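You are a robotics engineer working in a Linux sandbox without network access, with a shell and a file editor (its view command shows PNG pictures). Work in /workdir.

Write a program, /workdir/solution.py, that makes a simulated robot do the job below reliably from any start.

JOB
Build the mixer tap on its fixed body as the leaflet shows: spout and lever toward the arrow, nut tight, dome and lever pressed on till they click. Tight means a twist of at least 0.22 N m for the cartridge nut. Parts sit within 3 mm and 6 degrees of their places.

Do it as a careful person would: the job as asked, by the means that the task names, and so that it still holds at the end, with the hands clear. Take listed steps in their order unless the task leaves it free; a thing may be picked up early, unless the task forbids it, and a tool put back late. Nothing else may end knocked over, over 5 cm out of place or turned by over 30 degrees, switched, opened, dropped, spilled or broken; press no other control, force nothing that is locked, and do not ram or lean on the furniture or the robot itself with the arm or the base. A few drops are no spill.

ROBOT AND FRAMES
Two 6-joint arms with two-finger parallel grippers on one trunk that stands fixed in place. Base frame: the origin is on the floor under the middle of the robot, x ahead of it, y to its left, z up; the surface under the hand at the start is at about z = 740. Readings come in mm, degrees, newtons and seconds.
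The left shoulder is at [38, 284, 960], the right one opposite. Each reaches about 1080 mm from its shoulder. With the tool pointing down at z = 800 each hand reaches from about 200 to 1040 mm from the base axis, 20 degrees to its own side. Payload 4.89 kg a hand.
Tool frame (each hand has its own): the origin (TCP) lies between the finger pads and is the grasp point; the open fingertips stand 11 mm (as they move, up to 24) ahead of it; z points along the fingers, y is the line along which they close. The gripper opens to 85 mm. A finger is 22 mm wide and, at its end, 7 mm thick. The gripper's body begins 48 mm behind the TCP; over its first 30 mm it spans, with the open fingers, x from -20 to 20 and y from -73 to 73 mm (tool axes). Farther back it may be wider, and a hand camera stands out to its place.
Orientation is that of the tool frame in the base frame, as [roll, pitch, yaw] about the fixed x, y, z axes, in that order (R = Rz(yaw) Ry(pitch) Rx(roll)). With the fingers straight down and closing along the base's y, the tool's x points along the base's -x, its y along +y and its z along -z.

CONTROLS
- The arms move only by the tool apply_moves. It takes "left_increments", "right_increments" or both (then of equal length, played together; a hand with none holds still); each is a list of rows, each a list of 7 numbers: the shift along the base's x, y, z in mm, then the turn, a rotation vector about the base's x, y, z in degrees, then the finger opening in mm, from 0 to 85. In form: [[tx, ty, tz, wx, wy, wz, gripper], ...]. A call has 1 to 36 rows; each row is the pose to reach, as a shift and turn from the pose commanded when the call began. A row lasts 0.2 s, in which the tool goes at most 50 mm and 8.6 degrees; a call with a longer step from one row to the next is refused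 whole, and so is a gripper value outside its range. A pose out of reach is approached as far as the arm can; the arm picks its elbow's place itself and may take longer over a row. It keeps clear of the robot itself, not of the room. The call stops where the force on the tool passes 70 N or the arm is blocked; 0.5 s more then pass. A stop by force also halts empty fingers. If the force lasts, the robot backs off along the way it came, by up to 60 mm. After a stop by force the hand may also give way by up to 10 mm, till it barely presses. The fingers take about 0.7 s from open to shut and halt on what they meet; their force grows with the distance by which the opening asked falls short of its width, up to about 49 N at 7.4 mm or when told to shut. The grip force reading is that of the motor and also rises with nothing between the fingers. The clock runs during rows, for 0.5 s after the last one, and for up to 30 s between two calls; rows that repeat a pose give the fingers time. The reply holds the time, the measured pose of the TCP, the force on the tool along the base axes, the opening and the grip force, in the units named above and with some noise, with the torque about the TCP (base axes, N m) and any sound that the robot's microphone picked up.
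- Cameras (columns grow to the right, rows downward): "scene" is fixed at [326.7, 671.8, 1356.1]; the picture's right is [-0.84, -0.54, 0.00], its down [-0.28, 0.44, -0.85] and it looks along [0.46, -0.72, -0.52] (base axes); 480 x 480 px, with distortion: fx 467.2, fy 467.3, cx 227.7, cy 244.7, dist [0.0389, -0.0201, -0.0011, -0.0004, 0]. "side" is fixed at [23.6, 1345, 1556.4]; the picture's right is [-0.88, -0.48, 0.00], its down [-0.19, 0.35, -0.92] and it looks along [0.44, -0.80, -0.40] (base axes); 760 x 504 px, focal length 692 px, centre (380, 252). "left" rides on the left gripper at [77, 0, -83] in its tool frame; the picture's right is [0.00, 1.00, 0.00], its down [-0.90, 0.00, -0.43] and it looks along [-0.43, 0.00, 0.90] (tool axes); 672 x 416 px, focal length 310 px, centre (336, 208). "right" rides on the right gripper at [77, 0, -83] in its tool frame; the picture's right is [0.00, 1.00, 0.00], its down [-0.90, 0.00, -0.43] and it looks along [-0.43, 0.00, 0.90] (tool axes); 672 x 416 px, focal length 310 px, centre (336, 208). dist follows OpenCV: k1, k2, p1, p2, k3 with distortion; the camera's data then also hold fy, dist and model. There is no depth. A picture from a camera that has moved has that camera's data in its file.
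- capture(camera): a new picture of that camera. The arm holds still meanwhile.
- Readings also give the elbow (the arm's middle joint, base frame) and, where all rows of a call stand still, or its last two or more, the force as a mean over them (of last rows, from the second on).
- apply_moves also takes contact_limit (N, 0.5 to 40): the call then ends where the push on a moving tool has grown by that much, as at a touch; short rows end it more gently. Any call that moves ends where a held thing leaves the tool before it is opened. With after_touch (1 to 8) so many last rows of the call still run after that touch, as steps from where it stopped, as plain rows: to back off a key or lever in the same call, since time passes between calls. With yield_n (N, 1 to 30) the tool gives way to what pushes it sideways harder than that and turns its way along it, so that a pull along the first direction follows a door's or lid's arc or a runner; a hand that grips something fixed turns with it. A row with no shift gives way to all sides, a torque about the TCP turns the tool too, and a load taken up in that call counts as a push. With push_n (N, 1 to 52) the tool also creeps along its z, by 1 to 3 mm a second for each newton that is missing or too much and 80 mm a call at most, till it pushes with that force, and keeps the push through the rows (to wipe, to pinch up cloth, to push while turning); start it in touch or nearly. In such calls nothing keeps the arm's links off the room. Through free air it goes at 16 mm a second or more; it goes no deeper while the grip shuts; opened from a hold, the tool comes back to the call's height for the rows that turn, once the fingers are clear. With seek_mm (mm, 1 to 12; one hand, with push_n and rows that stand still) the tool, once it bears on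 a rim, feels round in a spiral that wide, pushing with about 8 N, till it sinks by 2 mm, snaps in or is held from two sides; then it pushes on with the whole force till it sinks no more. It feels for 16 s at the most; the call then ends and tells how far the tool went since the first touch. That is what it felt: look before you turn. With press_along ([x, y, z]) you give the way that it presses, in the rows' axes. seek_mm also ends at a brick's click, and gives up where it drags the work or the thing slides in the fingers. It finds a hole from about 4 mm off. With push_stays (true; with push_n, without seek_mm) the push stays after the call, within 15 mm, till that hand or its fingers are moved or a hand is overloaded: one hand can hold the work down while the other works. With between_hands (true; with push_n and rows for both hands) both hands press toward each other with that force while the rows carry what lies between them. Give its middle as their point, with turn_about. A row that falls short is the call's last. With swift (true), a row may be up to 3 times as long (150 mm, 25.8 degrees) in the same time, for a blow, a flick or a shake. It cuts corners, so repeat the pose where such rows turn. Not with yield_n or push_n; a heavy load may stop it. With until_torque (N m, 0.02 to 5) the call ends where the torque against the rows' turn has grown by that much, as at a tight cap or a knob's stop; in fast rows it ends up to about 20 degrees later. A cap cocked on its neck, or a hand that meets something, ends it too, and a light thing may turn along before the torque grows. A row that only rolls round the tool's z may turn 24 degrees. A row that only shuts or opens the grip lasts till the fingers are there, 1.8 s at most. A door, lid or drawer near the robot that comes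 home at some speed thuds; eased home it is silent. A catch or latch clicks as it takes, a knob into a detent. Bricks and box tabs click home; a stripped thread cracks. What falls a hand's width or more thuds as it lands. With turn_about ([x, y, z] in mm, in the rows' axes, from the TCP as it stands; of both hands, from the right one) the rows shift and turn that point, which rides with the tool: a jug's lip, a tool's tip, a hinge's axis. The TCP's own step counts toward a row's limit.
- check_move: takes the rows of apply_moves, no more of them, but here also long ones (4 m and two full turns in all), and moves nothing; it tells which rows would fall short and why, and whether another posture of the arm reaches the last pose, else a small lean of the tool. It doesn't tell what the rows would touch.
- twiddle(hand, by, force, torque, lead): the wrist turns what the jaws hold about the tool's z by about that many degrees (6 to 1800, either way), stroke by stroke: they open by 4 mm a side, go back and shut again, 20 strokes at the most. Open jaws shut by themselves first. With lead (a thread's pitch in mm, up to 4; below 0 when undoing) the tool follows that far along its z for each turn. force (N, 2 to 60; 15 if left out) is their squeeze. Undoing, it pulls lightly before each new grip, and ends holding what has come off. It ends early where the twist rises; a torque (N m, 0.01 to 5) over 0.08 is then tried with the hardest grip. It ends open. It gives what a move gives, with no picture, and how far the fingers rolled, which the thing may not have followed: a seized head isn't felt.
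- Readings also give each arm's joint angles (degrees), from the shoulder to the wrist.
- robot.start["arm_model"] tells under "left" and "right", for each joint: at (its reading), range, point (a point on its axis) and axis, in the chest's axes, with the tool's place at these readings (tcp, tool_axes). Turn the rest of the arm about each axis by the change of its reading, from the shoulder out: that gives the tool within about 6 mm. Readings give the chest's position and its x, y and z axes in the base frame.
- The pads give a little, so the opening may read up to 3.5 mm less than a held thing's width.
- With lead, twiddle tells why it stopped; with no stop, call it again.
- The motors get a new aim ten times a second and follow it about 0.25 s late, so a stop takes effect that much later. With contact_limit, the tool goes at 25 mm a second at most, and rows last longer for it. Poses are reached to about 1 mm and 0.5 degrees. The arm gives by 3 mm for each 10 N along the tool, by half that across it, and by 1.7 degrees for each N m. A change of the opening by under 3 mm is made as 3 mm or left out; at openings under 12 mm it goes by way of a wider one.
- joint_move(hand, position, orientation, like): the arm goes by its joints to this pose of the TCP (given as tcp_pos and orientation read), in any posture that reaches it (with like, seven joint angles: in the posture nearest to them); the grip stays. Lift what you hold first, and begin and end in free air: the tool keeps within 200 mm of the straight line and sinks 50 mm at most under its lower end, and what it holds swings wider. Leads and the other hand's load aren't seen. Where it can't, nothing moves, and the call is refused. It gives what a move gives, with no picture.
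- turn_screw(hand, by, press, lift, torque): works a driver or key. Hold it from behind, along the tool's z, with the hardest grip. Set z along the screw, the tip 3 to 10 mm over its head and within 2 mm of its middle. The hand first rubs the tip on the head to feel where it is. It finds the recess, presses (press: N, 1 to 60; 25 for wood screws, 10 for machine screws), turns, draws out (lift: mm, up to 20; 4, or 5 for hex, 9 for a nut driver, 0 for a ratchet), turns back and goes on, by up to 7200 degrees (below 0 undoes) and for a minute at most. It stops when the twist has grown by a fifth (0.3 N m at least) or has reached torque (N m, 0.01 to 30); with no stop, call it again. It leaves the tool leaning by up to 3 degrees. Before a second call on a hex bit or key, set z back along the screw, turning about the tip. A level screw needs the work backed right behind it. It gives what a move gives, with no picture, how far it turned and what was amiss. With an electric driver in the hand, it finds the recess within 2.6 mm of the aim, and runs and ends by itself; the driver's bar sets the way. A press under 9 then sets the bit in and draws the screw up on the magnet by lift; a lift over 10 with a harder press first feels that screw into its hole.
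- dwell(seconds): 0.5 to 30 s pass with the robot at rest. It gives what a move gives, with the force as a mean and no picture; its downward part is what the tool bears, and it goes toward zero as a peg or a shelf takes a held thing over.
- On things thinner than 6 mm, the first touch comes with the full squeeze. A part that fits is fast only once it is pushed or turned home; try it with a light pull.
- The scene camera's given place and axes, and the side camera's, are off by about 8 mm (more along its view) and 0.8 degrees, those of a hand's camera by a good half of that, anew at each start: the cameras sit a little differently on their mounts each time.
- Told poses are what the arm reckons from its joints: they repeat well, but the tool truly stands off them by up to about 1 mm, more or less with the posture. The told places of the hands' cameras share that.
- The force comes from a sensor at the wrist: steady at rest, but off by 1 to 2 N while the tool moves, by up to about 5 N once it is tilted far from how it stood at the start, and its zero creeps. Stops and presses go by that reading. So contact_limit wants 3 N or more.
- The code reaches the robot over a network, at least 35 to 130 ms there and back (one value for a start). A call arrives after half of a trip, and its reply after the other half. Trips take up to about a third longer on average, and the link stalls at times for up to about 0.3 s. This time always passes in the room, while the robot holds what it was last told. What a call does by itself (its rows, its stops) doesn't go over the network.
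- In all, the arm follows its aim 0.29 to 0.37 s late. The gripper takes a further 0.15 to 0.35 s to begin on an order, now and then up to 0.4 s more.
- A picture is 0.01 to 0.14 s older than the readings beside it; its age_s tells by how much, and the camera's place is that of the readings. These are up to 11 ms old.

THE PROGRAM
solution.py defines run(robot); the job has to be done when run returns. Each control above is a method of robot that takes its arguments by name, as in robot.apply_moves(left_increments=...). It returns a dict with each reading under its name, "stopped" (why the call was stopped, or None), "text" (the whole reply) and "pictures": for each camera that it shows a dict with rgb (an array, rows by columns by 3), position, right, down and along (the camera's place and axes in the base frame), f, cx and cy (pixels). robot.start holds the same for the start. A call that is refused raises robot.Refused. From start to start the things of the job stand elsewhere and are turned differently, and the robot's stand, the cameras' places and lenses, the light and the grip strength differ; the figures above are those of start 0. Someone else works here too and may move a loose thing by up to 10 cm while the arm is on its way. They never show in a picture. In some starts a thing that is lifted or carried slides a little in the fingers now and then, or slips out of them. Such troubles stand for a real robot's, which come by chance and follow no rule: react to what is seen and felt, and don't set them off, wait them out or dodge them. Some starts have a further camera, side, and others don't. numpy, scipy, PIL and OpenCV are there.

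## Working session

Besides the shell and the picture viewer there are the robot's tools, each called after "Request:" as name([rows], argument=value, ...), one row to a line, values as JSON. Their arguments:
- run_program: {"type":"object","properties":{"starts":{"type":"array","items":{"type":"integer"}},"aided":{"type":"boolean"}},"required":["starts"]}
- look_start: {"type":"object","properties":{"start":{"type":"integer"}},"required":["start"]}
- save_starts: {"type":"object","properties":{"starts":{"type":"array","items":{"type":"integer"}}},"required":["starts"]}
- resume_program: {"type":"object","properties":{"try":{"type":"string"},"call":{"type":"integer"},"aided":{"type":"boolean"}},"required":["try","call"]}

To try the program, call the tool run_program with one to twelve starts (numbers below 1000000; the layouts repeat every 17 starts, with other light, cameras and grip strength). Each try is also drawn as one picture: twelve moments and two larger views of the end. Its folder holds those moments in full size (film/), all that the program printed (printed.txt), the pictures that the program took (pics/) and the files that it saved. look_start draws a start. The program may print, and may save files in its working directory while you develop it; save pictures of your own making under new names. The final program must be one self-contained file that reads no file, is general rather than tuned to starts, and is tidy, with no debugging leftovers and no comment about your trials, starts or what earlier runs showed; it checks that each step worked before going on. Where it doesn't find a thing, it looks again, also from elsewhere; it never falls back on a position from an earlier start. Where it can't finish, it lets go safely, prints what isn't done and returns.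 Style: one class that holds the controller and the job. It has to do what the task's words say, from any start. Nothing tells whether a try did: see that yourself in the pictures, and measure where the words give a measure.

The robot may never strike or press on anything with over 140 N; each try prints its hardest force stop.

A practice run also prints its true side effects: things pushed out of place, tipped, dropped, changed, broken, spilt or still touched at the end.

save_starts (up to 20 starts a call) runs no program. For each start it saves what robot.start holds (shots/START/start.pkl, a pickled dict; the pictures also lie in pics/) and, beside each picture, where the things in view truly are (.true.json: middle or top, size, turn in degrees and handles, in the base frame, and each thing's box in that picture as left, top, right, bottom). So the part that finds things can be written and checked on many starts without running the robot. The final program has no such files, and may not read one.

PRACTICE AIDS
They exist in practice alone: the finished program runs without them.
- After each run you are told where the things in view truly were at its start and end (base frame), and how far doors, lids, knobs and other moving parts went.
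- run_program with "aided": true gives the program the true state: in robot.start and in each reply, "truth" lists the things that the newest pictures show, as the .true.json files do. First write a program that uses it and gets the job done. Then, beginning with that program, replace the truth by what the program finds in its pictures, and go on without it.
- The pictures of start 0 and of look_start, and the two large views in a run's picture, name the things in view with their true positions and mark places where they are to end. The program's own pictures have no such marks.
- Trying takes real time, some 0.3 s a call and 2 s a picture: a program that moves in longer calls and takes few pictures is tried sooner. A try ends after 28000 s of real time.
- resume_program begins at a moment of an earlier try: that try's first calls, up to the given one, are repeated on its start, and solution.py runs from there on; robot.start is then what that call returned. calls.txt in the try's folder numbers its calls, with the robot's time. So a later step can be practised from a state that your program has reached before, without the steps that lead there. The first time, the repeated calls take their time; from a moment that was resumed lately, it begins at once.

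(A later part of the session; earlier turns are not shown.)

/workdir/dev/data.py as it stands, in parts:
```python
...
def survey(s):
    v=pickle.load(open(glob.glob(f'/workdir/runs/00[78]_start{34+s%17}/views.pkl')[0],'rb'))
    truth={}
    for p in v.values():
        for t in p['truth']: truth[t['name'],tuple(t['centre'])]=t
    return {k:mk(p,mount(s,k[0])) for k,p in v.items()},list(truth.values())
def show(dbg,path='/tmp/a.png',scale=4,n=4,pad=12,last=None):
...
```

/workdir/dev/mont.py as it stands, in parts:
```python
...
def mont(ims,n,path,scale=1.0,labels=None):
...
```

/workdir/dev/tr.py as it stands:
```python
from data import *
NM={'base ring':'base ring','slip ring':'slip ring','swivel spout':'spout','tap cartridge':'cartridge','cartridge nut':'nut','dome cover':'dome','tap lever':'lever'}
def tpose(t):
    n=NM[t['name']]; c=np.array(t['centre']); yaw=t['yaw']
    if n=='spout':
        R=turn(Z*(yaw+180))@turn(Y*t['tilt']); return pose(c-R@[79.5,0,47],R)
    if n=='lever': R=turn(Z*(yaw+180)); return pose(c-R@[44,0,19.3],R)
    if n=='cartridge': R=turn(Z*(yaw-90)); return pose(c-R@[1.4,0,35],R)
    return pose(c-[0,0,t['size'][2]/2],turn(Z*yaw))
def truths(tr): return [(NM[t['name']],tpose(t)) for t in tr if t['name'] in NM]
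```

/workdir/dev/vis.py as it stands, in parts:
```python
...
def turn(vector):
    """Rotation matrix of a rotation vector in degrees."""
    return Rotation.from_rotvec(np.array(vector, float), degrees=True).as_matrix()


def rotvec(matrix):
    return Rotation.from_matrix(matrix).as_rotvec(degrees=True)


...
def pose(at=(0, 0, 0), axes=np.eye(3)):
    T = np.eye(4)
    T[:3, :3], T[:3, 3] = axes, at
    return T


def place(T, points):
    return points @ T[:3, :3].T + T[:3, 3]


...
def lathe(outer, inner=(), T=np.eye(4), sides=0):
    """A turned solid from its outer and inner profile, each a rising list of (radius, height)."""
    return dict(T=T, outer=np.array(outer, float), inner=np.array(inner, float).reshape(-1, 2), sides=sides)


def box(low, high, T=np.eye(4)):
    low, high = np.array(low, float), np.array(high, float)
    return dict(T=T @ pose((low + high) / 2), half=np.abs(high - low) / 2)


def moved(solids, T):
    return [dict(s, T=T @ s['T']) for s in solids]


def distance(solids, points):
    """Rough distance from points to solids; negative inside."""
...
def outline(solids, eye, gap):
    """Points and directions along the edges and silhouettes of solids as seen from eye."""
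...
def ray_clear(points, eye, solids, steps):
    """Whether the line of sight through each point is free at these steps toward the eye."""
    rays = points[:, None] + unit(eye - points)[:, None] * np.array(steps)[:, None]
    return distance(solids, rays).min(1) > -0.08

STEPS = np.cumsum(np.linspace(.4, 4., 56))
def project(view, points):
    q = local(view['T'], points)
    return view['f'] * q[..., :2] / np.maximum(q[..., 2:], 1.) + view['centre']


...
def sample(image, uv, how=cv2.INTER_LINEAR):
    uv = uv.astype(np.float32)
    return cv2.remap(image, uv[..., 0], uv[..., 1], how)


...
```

```bash
cd /workdir/dev; cat > shapes.py <<'E'
from vis import *
TABLE = 740.
PALE, BRASS, BLUE, RED, WOOD = range(5)
def tip(width):
    return np.sqrt(57.5 ** 2 - (width / 2 - 5.7) ** 2) - 33.2
def fingers(width):
    t, out = tip(width), []
    for s in (1, -1):
        out.append(box((-11, s * width / 2, t - 37.5), (11, s * (width / 2 + 7), t)))
    return out
def ring(r, bore, h, c, ci):
    return lathe([(r - c, 0), (r, c), (r, h - c), (r - c, h)], [(bore + ci, 0), (bore, ci), (bore, h - ci), (bore + ci, h)])
def col(s, c): return dict(s, colour=c)
SH = {
 'body': [col(lathe([(21, 0), (21, 79), (20.2, 80)], [(18.2, 45), (18.2, 80)]), BRASS)],
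 'base ring': [ring(28.5, 21.4, 8, .6, .8)],
 'slip ring': [ring(26.5, 21.4, 4, .3, .6)],
 'spout': [ring(26.5, 21.5, 50, .7, .9), lathe([(11, 0), (11, 151)], T=pose((26, 0, 20), turn(67 * Y))), lathe([(13.5, 57), (13.5, 90), (11, 92)], T=pose((172, 0, 0)))],
 'cartridge': [col(lathe([(17, 0), (17.5, .5), (17.5, 38)]), BLUE), lathe([(11, 38), (11, 51), (10, 52)]), box((-4.5, -4.5, 52), (4.5, 4.5, 70)), box((17, -2.6, 25.5), (20.2, 2.6, 36))],
 'nut': [col(lathe([(24, 0), (24.4, .4), (24.4, 15.6), (24, 16)], [(21, 0), (21, 12.5), (11.8, 12.5), (11.8, 16)], sides=12), BRASS)],
 'dome': [lathe([(28, 0), (28, 18), (26, 23.5), (13.5, 28)], [(25, 0), (25, 21), (13.5, 21), (13.5, 28)])],
 'lever': [lathe([(21.8, 0), (21.8, 19), (19, 24.5)]), box((0, -8, -7), (92, 8, 0), pose((19, 0, 25), turn(-9 * Y)))] + [col(lathe([(2.7, 24.5), (2.7, 24.6)], T=pose((0, y, 0))), c) for y, c in ((4, RED), (-4, BLUE))],
 'block': [box((-70, -65, -38), (130, 65, 0)), col(box((104, -9, 0), (118, 9, .2)), RED)],
 'leaflet': [box((0, -210, -3), (70, 210, 0), pose(axes=turn(-63 * Y)))],
 'peg': [col(lathe([(20, 18), (20, 69), (19, 70)]), WOOD), col(box((-45, -45, 0), (155, 45, 18)), WOOD)],
}
E
cat > det.py <<'E'
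from shapes import *
CELL, LEVEL = 2., 4.
CORNER, GRID = np.array([330., -520.]), (430, 720)

def ramp(v, a, b):
    return np.clip((v - a) / (b - a), 0, 1)

def hues(rgb):
    r, g, b = np.moveaxis(np.log(cv2.GaussianBlur(rgb.astype(np.float32), (0, 0), .7) + 4), -1, 0)
    return np.stack([r - b, g - (r + b) / 2], -1)

def colour_maps(hue):
    a, b = hue[..., 0], hue[..., 1]
    return np.stack([ramp(a, -.14, -.27) * ramp(a, -.85, -.65), ramp(a, .2, .45) * ramp(b, .08, .16), ramp(a, -.6, -.85), ramp(b, -.2, -.35)], -1).astype(np.float32)

def height_slice(views, z):
    total, seen = np.zeros((*GRID, 6), np.float32), np.full(GRID, .3, np.float32)
    for view in views:
        R, eye = view['T'][:3, :3], view['T'][:3, 3]
        if eye[2] < z + 40: continue
        K = np.array([[view['f'], 0, view['centre'][0]], [0, view['f'], view['centre'][1]], [0, 0, 1]])
        H = K @ R.T @ np.c_[CELL * Y, CELL * X, np.r_[CORNER, z] - eye]
        def flat(image):
            return cv2.warpPerspective(image, H, GRID[::-1], flags=cv2.INTER_LINEAR | cv2.WARP_INVERSE_MAP)
        i, j = np.ogrid[:GRID[0], :GRID[1]]
        depth = (H[2, 0] * j + H[2, 1] * i + H[2, 2]).astype(np.float32)
        weight = (flat(view['free']) > 254) * (depth > 0) * np.minimum(1, 300 / np.maximum(depth, 1)) ** 3
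        weight = cv2.erode(weight.astype(np.float32), np.ones((3, 3)))
        image = flat(cv2.GaussianBlur(view['image'], (0, 0), max(.3, .3 * CELL * view['f'] / (eye[2] - z))))
        gx, gy = cv2.Sobel(image, -1, 0, 1, scale=.25), cv2.Sobel(image, -1, 1, 0, scale=.25)
        xx, yy, xy = (cv2.transform(a * b, np.ones((1, 3))) for a, b in ((gx, gx), (gy, gy), (gx, gy)))
        weight_e = weight / (xx + yy + .05 ** 2)
        total[..., :4] += flat(view['colours']) * weight[..., None]
        total[..., 4] += (xx - yy) * weight_e
        total[..., 5] += 2 * xy * weight_e
        seen += weight
    return cv2.GaussianBlur(total / seen[..., None], (0, 0), .6)

def thinned(rows, n):
    return rows[np.random.default_rng(0).permutation(len(rows))[:n]]

def template(solids):
    """colour marks (x, y, z, colour, weight) and top edges (x, y, z, direction)"""
    points, along = outline(solids, 1e4 * Z + X, 3)
    low, high = points.min(0) - 12, points.max(0) + 12
    cells = np.stack(np.meshgrid(*[np.arange(a, b, 2.) for a, b in zip(low, high)], indexing='ij'), -1)
    top, colour = np.full(cells.shape[:2], -1e3), np.full(cells.shape[:2], WOOD)
    for s in solids:
        z = np.where(distance([s], cells) < np.array(.1) + (s.get('colour') in (RED, BLUE)), cells[..., 2], -1e3).max(2)
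        colour[(z >= top) & (z > -1e3)], top = s.get('colour', PALE), np.maximum(top, z)
    from scipy.ndimage import distance_transform_edt
    away, (i, j) = distance_transform_edt(top == -1e3, return_indices=True)
    marks = np.dstack([cells[:, :, 0, :2], top[i, j], colour[i, j]])
    out = []
    for c in set(colour.ravel()) - {WOOD}:
        rows = marks[(away == 0) & (colour == c)]
        share = np.sqrt(len(rows))
        rows = thinned(rows, 48)
        out.append(np.c_[rows, np.full(len(rows), share / len(rows))])
    if out:
        out = np.vstack(out); out[:, 4] /= out[:, 4].sum()
        rows = thinned(marks[(away > 1.9) & (away < 5) & (marks[..., 3] != WOOD)], 48)
        out = np.vstack([out, np.c_[rows, np.full(len(rows), -.7 / len(rows))]])
    else: out = np.zeros((0, 5))
    keep = (distance(solids, points + 3 * Z) > 1) & ray_clear(points, 1e4 * Z, solids, STEPS) & (np.abs(along[:, 2]) < .7)
    return out, thinned(np.c_[points, np.arctan2(along[:, 1], along[:, 0])][keep], 72)

def search(slices, solids, yaws, cells, count, apart=12):
    marks, edges = template(solids)
    points = np.vstack([marks[:, :3], edges[:, :3], edges[:, :3]])
    channel = np.r_[marks[:, 3], np.full(len(edges), 4), np.full(len(edges), 5)].astype(int)
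    levels, level = np.unique(np.round(points[:, 2] / LEVEL), return_inverse=True)
    stack = np.stack([slices(z) for z in levels * LEVEL])
    flat = stack.ravel()
    base = (cells[:, 0] * GRID[1] + cells[:, 1]) * 6
    best, best_yaw = np.full(len(cells), -9.), np.zeros(len(cells))
    for yaw in yaws:
        a = 2 * (edges[:, 3] + np.radians(yaw))
        weights = np.r_[marks[:, 4], -np.cos(a) / len(a), -np.sin(a) / len(a)].astype(np.float32)
        shift = np.round(points @ turn(yaw * Z).T / CELL).astype(int)
        offset = ((level * GRID[0] + shift[:, 0]) * GRID[1] + shift[:, 1]) * 6 + channel
        score = sum(w * flat.take(base + o, mode='clip') for o, w in zip(offset, weights))
        best_yaw[score > best], best = yaw, np.maximum(best, score)
    found = []
    for _ in range(count):
        k = best.argmax()
        found.append((best[k], pose((*CORNER + cells[k] * CELL, 0), turn(best_yaw[k] * Z))))
        best[np.hypot(*(cells - cells[k]).T) < apart / CELL] = -9
    return found
E
cat > t_det.py <<'E'
from tr import *
from det import *
import time,functools,sys
B=pickle.load(open('body.pkl','rb'))
def prep(vs):
    H=[hues(v['rgb']) for v in vs]; med=np.median(np.vstack([h[10:240:4,100:570:4].reshape(-1,2) for h in H]),0)
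    for v,h in zip(vs,H): v['colours']=colour_maps(h-med)
def lie(z,tilt=0): return pose((0,0,z+26.5*np.sin(np.radians(tilt))),turn(tilt*Y))
LIES={'body':[lie(778)],'base ring':[lie(761)],'slip ring':[lie(761)],'cartridge':[lie(740)],'nut':[lie(740)],'dome':[lie(740)],'lever':[lie(740)],'spout':[lie(740,2),lie(740,10),lie(740,18),lie(758,2),lie(750,22)],'leaflet':[lie(740)],'peg':[lie(740)]}
YAWS={'lever':range(0,360,6),'spout':range(0,360,5),'leaflet':range(-20,21,2),'peg':range(0,360,6)}
if __name__=='__main__':
  for s in map(int,sys.argv[1:]):
    V,tr=survey(s); t0=time.time()
    for h in 'LR': prep([v for k,v in V.items() if k[0]==h])
    views=list(V.values()); slices=functools.cache(lambda z:height_slice(views,z))
    TT=truths(tr)+[('body',pose((*B[s][:2],778)))]
    for t in tr:
        if t['name']=='spout peg': R=turn(Z*(t['yaw']+90)); TT.append(('peg',pose(np.array(t['centre'])-R@[55,0,35],R)))
        if 'leaflet' in t['name']: R=turn(Z*(t['yaw']+90)); TT.append(('leaflet',pose(np.array(t['centre'])-R@[96.5,0,133],R)))
    for name in LIES:
        t1=time.time(); st=2 if name in YAWS else 1
        cells=np.stack(np.meshgrid(np.arange(50,370,st),np.arange(60,650,st),indexing='ij'),-1).reshape(-1,2)
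        F=[]
        for L in LIES[name]: F+=[(sc,T@L) for sc,T in search(slices,moved(SH[name],L),YAWS.get(name,[0]),cells,4)]
        F.sort(key=lambda f:-f[0]); out=[]
        for sc,T in F[:4]:
            d,Tt=min([(np.linalg.norm(T[:3,3]-t[:3,3]),t) for n,t in TT if n==name],key=lambda a:a[0])
            out.append(f'{sc:.2f}:{d:.0f}'+(f'/{np.linalg.norm(rotvec(T[:3,:3]@Tt[:3,:3].T)):.0f}' if name in YAWS else ''))
        print(s,name.ljust(10),'  '.join(out),f'{time.time()-t1:.1f}s')
E
python t_det.py 0 8 13
```

```text
0 body       1.28:0  0.61:12  0.55:641  0.55:650 1.4s
0 base ring  1.31:2  1.23:170  1.16:84  0.62:134 0.7s
0 slip ring  1.60:1  1.58:1  1.17:85  0.87:177 0.7s
0 cartridge  0.75:1  0.55:307  0.52:337  0.47:272 2.0s
0 nut        1.23:1  0.58:167  0.58:13  0.56:125 1.1s
0 dome       1.17:1  1.08:178  1.05:245  0.73:129 0.7s
0 lever      1.10:1/1  0.66:14/1  0.58:13/1  0.50:229/133 4.8s
0 spout      1.08:6/5  1.04:4/3  0.83:12/14  0.62:16/56 34.2s
0 leaflet    0.57:238/2  0.55:248/2  0.54:241/2  0.53:229/2 3.2s
0 peg        0.38:2/0  0.33:107/180  0.30:652/90  0.26:592/96 1.7s
8 body       1.33:2  0.56:14  0.53:650  0.53:11 1.9s
8 base ring  1.44:1  1.32:169  1.30:86  0.66:240 0.9s
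8 slip ring  1.65:1  1.64:0  1.17:85  0.97:202 1.0s
8 cartridge  0.81:1  0.50:196  0.50:142  0.49:152 2.5s
8 nut        1.35:1  0.61:106  0.60:13  0.58:174 1.4s
8 dome       1.27:2  1.08:201  1.03:204  0.73:238 0.9s
8 lever      0.93:4/4  0.70:9/2  0.68:238/58  0.68:212/64 5.7s
8 spout      1.18:1/0  0.85:6/8  0.78:16/115  0.76:13/4 33.1s
8 leaflet    0.58:92/18  0.55:71/12  0.53:82/16  0.53:68/18 2.2s
8 peg        0.42:2/0  0.31:109/180  0.26:441/90  0.25:452/90 1.5s
13 body       1.24:1  0.58:11  0.54:11  0.50:12 1.2s
13 base ring  1.50:1  1.30:170  1.29:86  0.68:326 0.8s
13 slip ring  1.67:1  1.63:1  1.32:84  0.96:213 0.7s
13 cartridge  0.86:1  0.53:312  0.52:177  0.49:234 2.1s
13 nut        1.30:1  0.56:342  0.55:301  0.48:12 1.4s
13 dome       1.28:1  1.05:211  0.99:264  0.75:334 0.8s
13 lever      1.12:2/1  0.67:18/1  0.59:12/5  0.57:32/1 4.6s
13 spout      1.12:4/2  0.79:19/2  0.70:23/3  0.69:9/3 30.7s
13 leaflet    0.55:8/1  0.55:92/1  0.54:102/1  0.54:64/1 2.0s
13 peg        0.47:2/1  0.23:578/55  0.22:589/131  0.22:643/119 1.4s
```

```bash
cd /workdir/dev; cat > t_leaf.py <<'E'
from t_det import *
ims=[]
for s in (0,8,13):
    V,tr=survey(s)
    for h in 'LR': prep([v for k,v in V.items() if k[0]==h])
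    t=[t for t in tr if 'leaflet' in t['name']][0]; R=turn(Z*(t['yaw']+90)); T=pose(np.array(t['centre'])-R@[96.5,0,133],R)
    dbg=[]; T2,q,n=fit([V['L3'],V['R2']],SH['leaflet'],T,[.01]*6,(1,),dbg=dbg,gap=5); ims+=show(dbg,None,1,pad=60)
    S=height_slice(list(V.values()),744); ims.append((np.clip(S[...,:3],0,1)*255).astype(np.uint8))
mont(ims,3,'/tmp/a.png',.9)
E
python t_leaf.py
```

```text
(no output)
```

View /tmp/a.png

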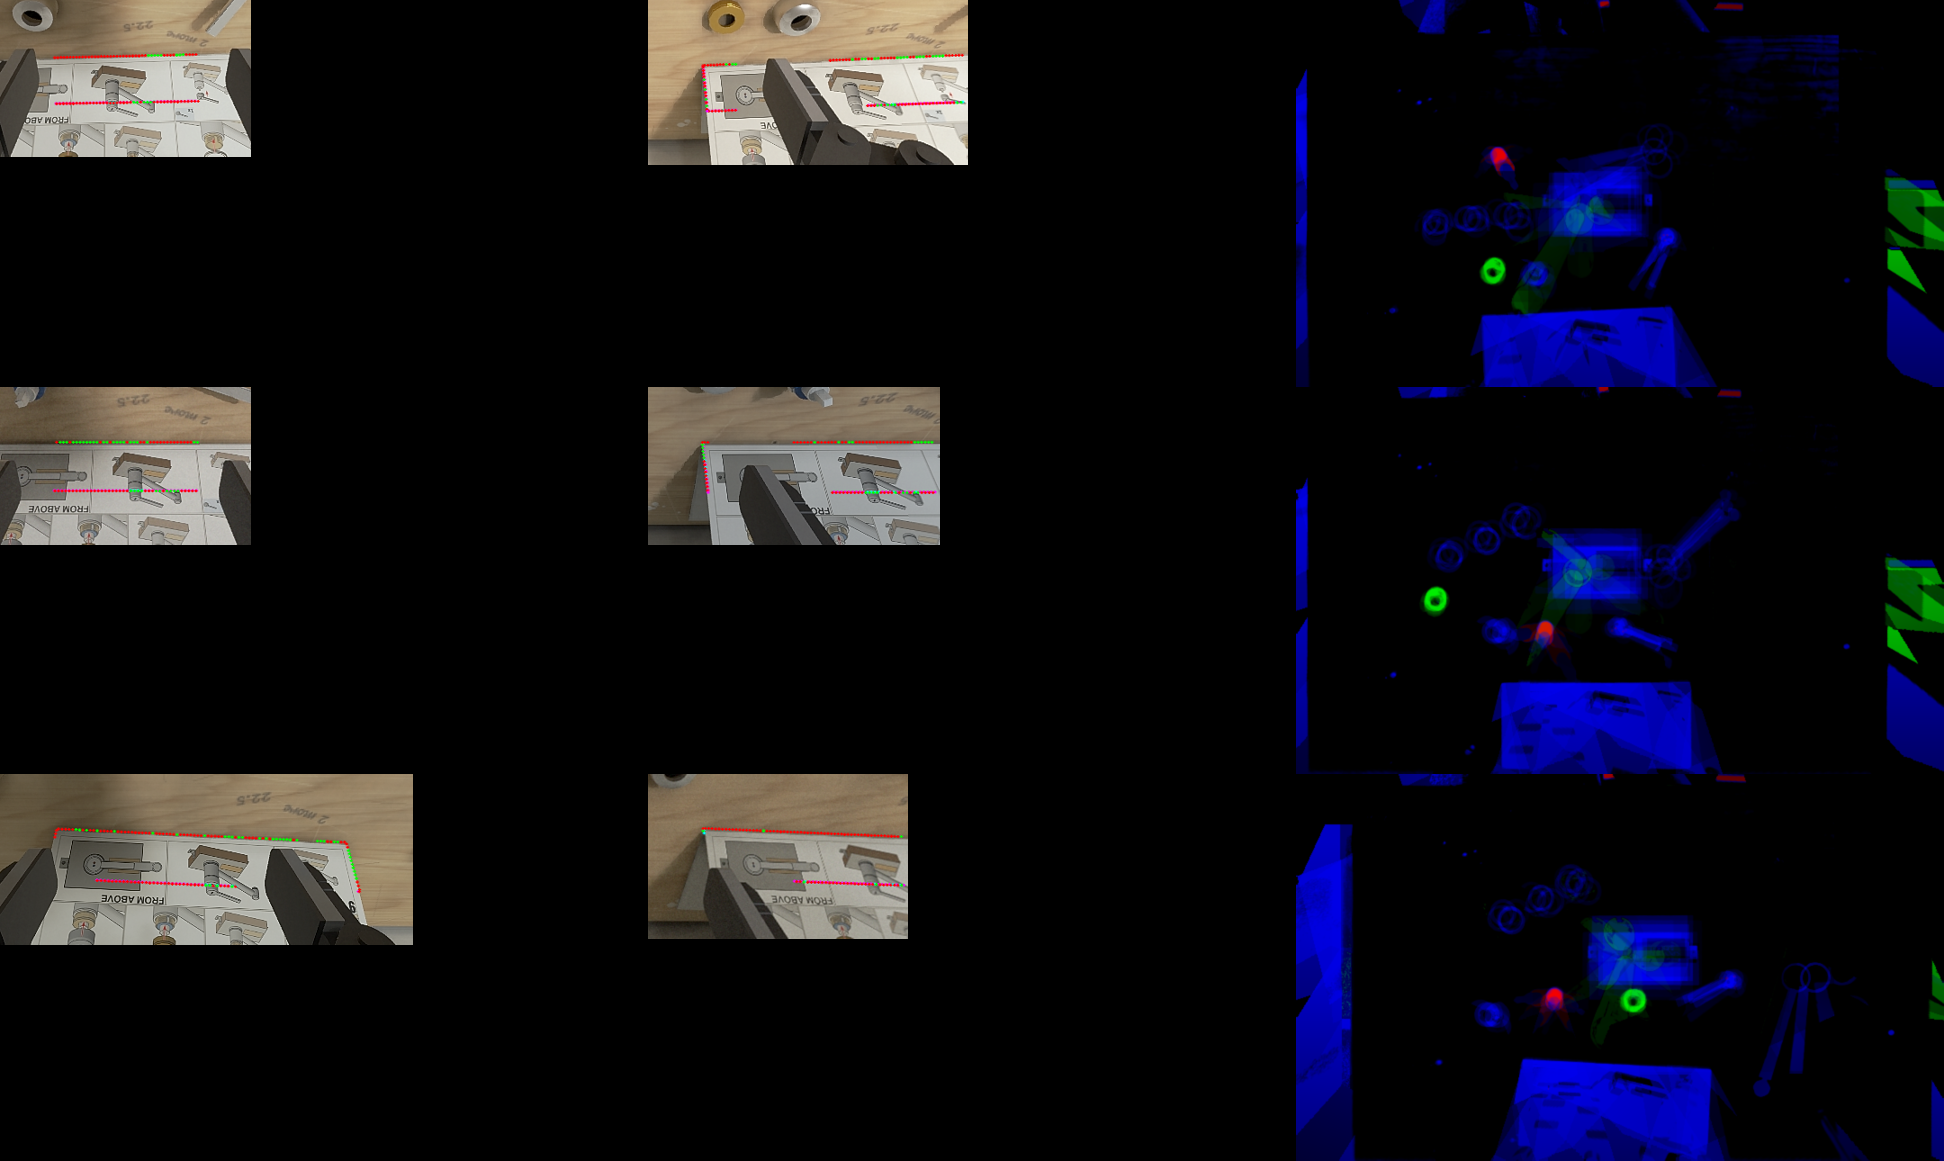

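```bash
cd /workdir/dev; python - <<'E'
s=open('det.py').read()
a=s.index('def search(')
s=s[:a]+'''def scan(slices, pattern, yaws, cells):
    marks, edges = pattern
    points = np.vstack([marks[:, :3], edges[:, :3], edges[:, :3]])
    channel = np.r_[marks[:, 3], np.full(len(edges), 4), np.full(len(edges), 5)].astype(int)
    maps = [slices(z).ravel() for z in np.round(points[:, 2] / LEVEL) * LEVEL]
    base = (cells[:, 0] * GRID[1] + cells[:, 1]) * 6
    best, best_yaw = np.full(len(cells), -9.), np.zeros(len(cells))
    for yaw in yaws:
        a = 2 * (edges[:, 3] + np.radians(yaw))
        weights = np.r_[marks[:, 4], -np.cos(a) / len(a), -np.sin(a) / len(a)].astype(np.float32)
        shift = np.round(points @ turn(yaw * Z).T / CELL).astype(int)
        offsets = (shift[:, 0] * GRID[1] + shift[:, 1]) * 6 + channel
        score = sum(w * m.take(base + o, mode='clip') for m, o, w in zip(maps, offsets, weights))
        best_yaw[score > best], best = yaw, np.maximum(best, score)
    return best, best_yaw

def search(slices, solids, yaws, cells, count, apart=12):
    if len(yaws) > 1:
        rough = scan(slices, template(solids[:1]), yaws[::len(yaws) // 6], cells)[0]
        cells = cells[np.argsort(-rough)[:1500]]
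    best, best_yaw = scan(slices, template(solids), yaws, cells)
    found = []
    for _ in range(count):
        k = best.argmax()
        found.append((best[k], pose((*CORNER + cells[k] * CELL, 0), turn(best_yaw[k] * Z))))
        best[np.hypot(*(cells - cells[k]).T) < apart / CELL] = -9
    return found
'''
open('det.py','w').write(s)
E
cat > t_det2.py <<'E'
from t_det import *
YAWS={'lever':range(0,360,5),'spout':range(0,360,4),'peg':range(0,360,5),'cartridge':range(0,360,10)}
def best_views(views,solids,T,n=5):
    P=place(T,outline(solids,1e4*Z+X,10)[0]); sc=[]
    for v in views:
        f=(sample(v['free'],project(v,P)[None])>250).mean(); sc.append(f**3/np.linalg.norm(v['T'][:3,3]-T[:3,3]))
    return [views[i] for i in np.argsort(sc)[::-1][:n] if sc[i]>0]
for s in map(int,sys.argv[1:]):
    V,tr=survey(s); t0=time.time()
    for h in 'LR': prep([v for k,v in V.items() if k[0]==h])
    views=list(V.values()); slices=functools.cache(lambda z:height_slice(views,z))
    TT=truths(tr)+[('body',pose((*B[s][:2],778)))]
    for t in tr:
        if t['name']=='spout peg': R=turn(Z*(t['yaw']+90)); TT.append(('peg',pose(np.array(t['centre'])-R@[55,0,35],R)))
    line_=[]
    for name in LIES:
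        if name in('leaflet','body'): continue
        cells=np.stack(np.meshgrid(np.arange(50,350,1),np.arange(60,650,1),indexing='ij'),-1).reshape(-1,2)
        cells=cells[cells.sum(1)%2==0]
        F=[]
        for L in LIES[name]: F+=[(sc,T@L) for sc,T in search(slices,moved(SH[name],L),YAWS.get(name,[0]),cells,4,20)]
        F.sort(key=lambda f:-f[0]); good=[];bad=[]
        for sc,T in F[:4]:
            dbg=[]
            T,q,n=fit(best_views(views,SH[name],T),SH[name],T,[4,4,4,5,5,5] if name=='spout' else [3,3,.3,.3,.3,5],(5,3,2,1.5,1.5),dbg=dbg)
            d,Tt=min([(np.linalg.norm(T[:3,3]-t[:3,3]),t) for n,t in TT if n==name],key=lambda a:a[0])
            (good if d<5 else bad).append((q*sc,f'{sc:.1f}*{q:.2f}'+(f':{d:.1f}' if d<5 else '')+(f'/{np.linalg.norm(rotvec(T[:3,:3]@Tt[:3,:3].T)):.0f}' if name in YAWS and d<5 else '')))
            if name=='spout' and good and len(good)==1 and not bad: pickle.dump(T,open(f'/tmp/sp{s}.pkl','wb'))
        good.sort(reverse=True); bad.sort(reverse=True)
        line_.append(f"{name[:4]} {good[name=='slip ring'][1] if len(good)>(name=='slip ring') else 'MISS'} ({bad[0][1] if bad else ''})")
    print(s,' '.join(line_),f'{time.time()-t0:.0f}s',flush=True)
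E
(python t_det2.py 0 1 2 3 4 5 6 7 8 > /tmp/o1 &  python t_det2.py 9 10 11 12 13 14 15 16 >/tmp/o2; wait); cat /tmp/o1 /tmp/o2
```

```text
0 base 1.3*0.65:1.0 (1.2*0.43) slip 1.6*0.69:0.4 (1.1*0.39) cart 0.8*0.65:0.5/177 (0.6*0.19) nut 1.2*0.73:0.4 (0.6*0.42) dome 1.2*0.61:0.9 (1.1*0.41) leve 1.1*0.72:0.6/0 (0.5*0.28) spou 1.1*0.53:0.8/1 (0.8*0.39) peg 0.4*0.60:0.9/1 (0.3*0.27) 33s
1 base 1.4*0.57:1.4 (1.3*0.38) slip 1.6*0.60:1.8 (1.2*0.40) cart 1.1*0.50:0.6/162 (0.5*0.29) nut 1.4*0.72:0.7 (0.6*0.38) dome 1.3*0.50:0.7 (1.0*0.34) leve 1.1*0.59:0.6/0 (0.6*0.28) spou 1.1*0.62:2.2/1 (0.9*0.37) peg 0.4*0.52:1.4/0 (0.3*0.30) 41s
2 base 1.4*0.52:0.8 (1.3*0.39) slip 1.6*0.56:1.5 (1.2*0.37) cart 0.8*0.50:0.7/15 (0.5*0.19) nut 1.2*0.63:1.6 (0.6*0.37) dome 1.3*0.35:1.1 (1.1*0.38) leve 1.0*0.57:1.2/0 (0.5*0.33) spou 1.1*0.55:1.9/1 (0.8*0.24) peg 0.5*0.57:1.6/1 (0.3*0.26) 36s
3 base 1.3*0.62:1.1 (1.2*0.40) slip 1.6*0.69:1.2 (1.2*0.37) cart 0.9*0.68:1.3/24 (0.6*0.17) nut 1.3*0.69:1.2 (0.6*0.41) dome 1.3*0.57:1.5 (1.1*0.40) leve 1.1*0.53:1.4/0 (0.6*0.29) spou 1.0*0.57:1.8/1 (0.7*0.38) peg 0.5*0.56:1.3/0 (0.3*0.32) 30s
4 base 1.3*0.71:1.0 (1.3*0.40) slip 1.5*0.69:0.8 (1.3*0.44) cart 0.8*0.60:0.3/81 (0.5*0.25) nut 1.3*0.67:0.5 (0.6*0.37) dome 1.3*0.54:0.6 (1.1*0.38) leve 1.0*0.63:0.9/0 (0.5*0.27) spou 1.0*0.64:0.8/1 (0.8*0.35) peg 0.4*0.60:1.0/1 (0.4*0.38) 30s
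5 base 1.4*0.54:1.3 (1.3*0.38) slip 1.6*0.65:0.4 (1.3*0.31) cart 0.8*0.60:0.3/16 (0.5*0.13) nut 1.2*0.57:0.9 (0.6*0.31) dome 1.3*0.47:0.4 (1.1*0.31) leve 1.1*0.70:0.6/0 (0.5*0.31) spou 1.1*0.66:0.8/0 (0.9*0.39) peg 0.4*0.61:0.9/0 (0.3*0.28) 31s
6 base 1.4*0.67:0.5 (1.3*0.38) slip 1.6*0.73:1.3 (1.3*0.38) cart 0.9*0.61:0.3/84 (0.5*0.22) nut 1.3*0.76:1.5 (0.6*0.38) dome 1.1*0.58:0.7 (1.1*0.36) leve 1.1*0.68:1.1/0 (0.6*0.29) spou 1.2*0.66:1.3/1 (0.9*0.39) peg 0.5*0.58:1.2/0 (0.3*0.29) 32s
7 base 1.4*0.58:1.1 (1.3*0.38) slip 1.6*0.69:0.6 (1.2*0.34) cart 0.8*0.53:0.9/179 (0.5*0.18) nut 1.2*0.70:1.4 (0.6*0.33) dome 1.2*0.50:0.7 (1.1*0.36) leve 1.1*0.49:1.0/0 (0.6*0.29) spou 1.1*0.56:2.2/1 (0.9*0.34) peg 0.3*0.41:1.8/0 (0.3*0.24) 33s
8 base 1.3*0.70:1.3 (1.3*0.43) slip 1.6*0.76:1.1 (1.2*0.43) cart 0.9*0.61:0.4/103 (0.5*0.33) nut 1.3*0.81:0.8 (0.6*0.39) dome 1.3*0.61:1.3 (1.0*0.39) leve 1.1*0.67:1.6/0 (0.6*0.27) spou 1.1*0.65:2.0/1 (0.8*0.27) peg 0.4*0.64:2.2/0 (0.2*0.32) 27s
9 base 1.4*0.58:0.9 (1.3*0.36) slip 1.6*0.65:0.7 (1.3*0.38) cart 1.1*0.78:0.9/89 (0.5*0.28) nut 1.3*0.72:0.8 (0.6*0.35) dome 1.3*0.49:0.7 (1.1*0.35) leve 1.0*0.58:0.7/0 (0.6*0.30) spou 1.0*0.65:1.8/2 (0.7*0.32) peg 0.4*0.62:0.8/0 (0.2*0.27) 34s
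10 base 1.3*0.46:0.4 (1.2*0.33) slip 1.5*0.53:1.0 (1.3*0.40) cart 1.0*0.43:3.4/28 (0.5*0.29) nut 1.2*0.69:0.5 (0.6*0.36) dome 1.1*0.39:0.2 (1.0*0.35) leve 1.0*0.54:2.7/0 (0.5*0.31) spou 0.9*0.59:4.7/2 (0.6*0.42) peg 0.3*0.52:4.3/1 (0.3*0.26) 38s
11 base 1.4*0.62:1.0 (1.3*0.50) slip 1.5*0.67:1.7 (1.1*0.42) cart 0.9*0.60:1.2/92 (0.6*0.19) nut 1.3*0.71:1.9 (0.6*0.42) dome 1.1*0.55:1.4 (1.0*0.42) leve 1.0*0.53:1.2/1 (0.6*0.28) spou 1.1*0.56:1.1/1 (0.8*0.43) peg 0.5*0.48:1.2/0 (0.3*0.34) 35s
12 base 1.4*0.62:0.8 (1.3*0.41) slip 1.6*0.71:1.0 (1.2*0.46) cart 0.9*0.63:1.2/18 (0.5*0.33) nut 1.4*0.76:0.8 (0.6*0.37) dome 1.3*0.54:1.3 (1.0*0.36) leve 1.0*0.59:1.3/0 (0.5*0.32) spou 1.1*0.57:1.4/2 (0.9*0.34) peg 0.3*0.51:1.1/0 (0.3*0.31) 32s
13 base 1.4*0.71:0.6 (1.3*0.43) slip 1.6*0.65:0.9 (1.2*0.45) cart 0.9*0.60:1.3/92 (0.5*0.22) nut 1.3*0.71:0.9 (0.6*0.36) dome 1.3*0.52:0.9 (1.0*0.35) leve 1.1*0.67:0.9/0 (0.5*0.35) spou 1.2*0.63:2.5/1 (0.8*0.32) peg 0.5*0.63:1.1/1 (0.2*0.22) 34s
14 base 1.4*0.66:0.3 (1.3*0.45) slip 1.6*0.76:0.6 (1.2*0.39) cart 0.8*0.53:1.1/154 (0.6*0.17) nut 1.2*0.69:2.6 (0.6*0.42) dome 1.2*0.53:0.7 (1.1*0.38) leve 1.1*0.59:2.0/0 (0.6*0.25) spou 1.2*0.56:3.0/1 (0.7*0.31) peg 0.5*0.54:2.1/0 (0.2*0.25) 30s
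15 base 1.4*0.61:0.9 (1.3*0.41) slip 1.6*0.65:1.2 (1.2*0.45) cart 0.8*0.61:1.4/92 (0.6*0.22) nut 1.2*0.75:1.6 (0.5*0.36) dome 1.1*0.52:1.2 (1.0*0.37) leve 1.1*0.70:0.9/0 (0.6*0.35) spou 1.1*0.63:2.3/0 (0.8*0.35) peg 0.5*0.63:1.6/1 (0.4*0.34) 27s
16 base 1.4*0.63:1.1 (1.3*0.40) slip 1.6*0.72:0.6 (1.3*0.41) cart 0.9*0.67:1.1/15 (0.5*0.22) nut 1.3*0.70:0.7 (0.6*0.41) dome 1.2*0.60:1.1 (1.1*0.37) leve 1.1*0.69:1.6/0 (0.6*0.38) spou 0.9*0.42:1.4/4 (0.8*0.48) peg 0.4*0.53:1.1/0 (0.3*0.28) 32s
```

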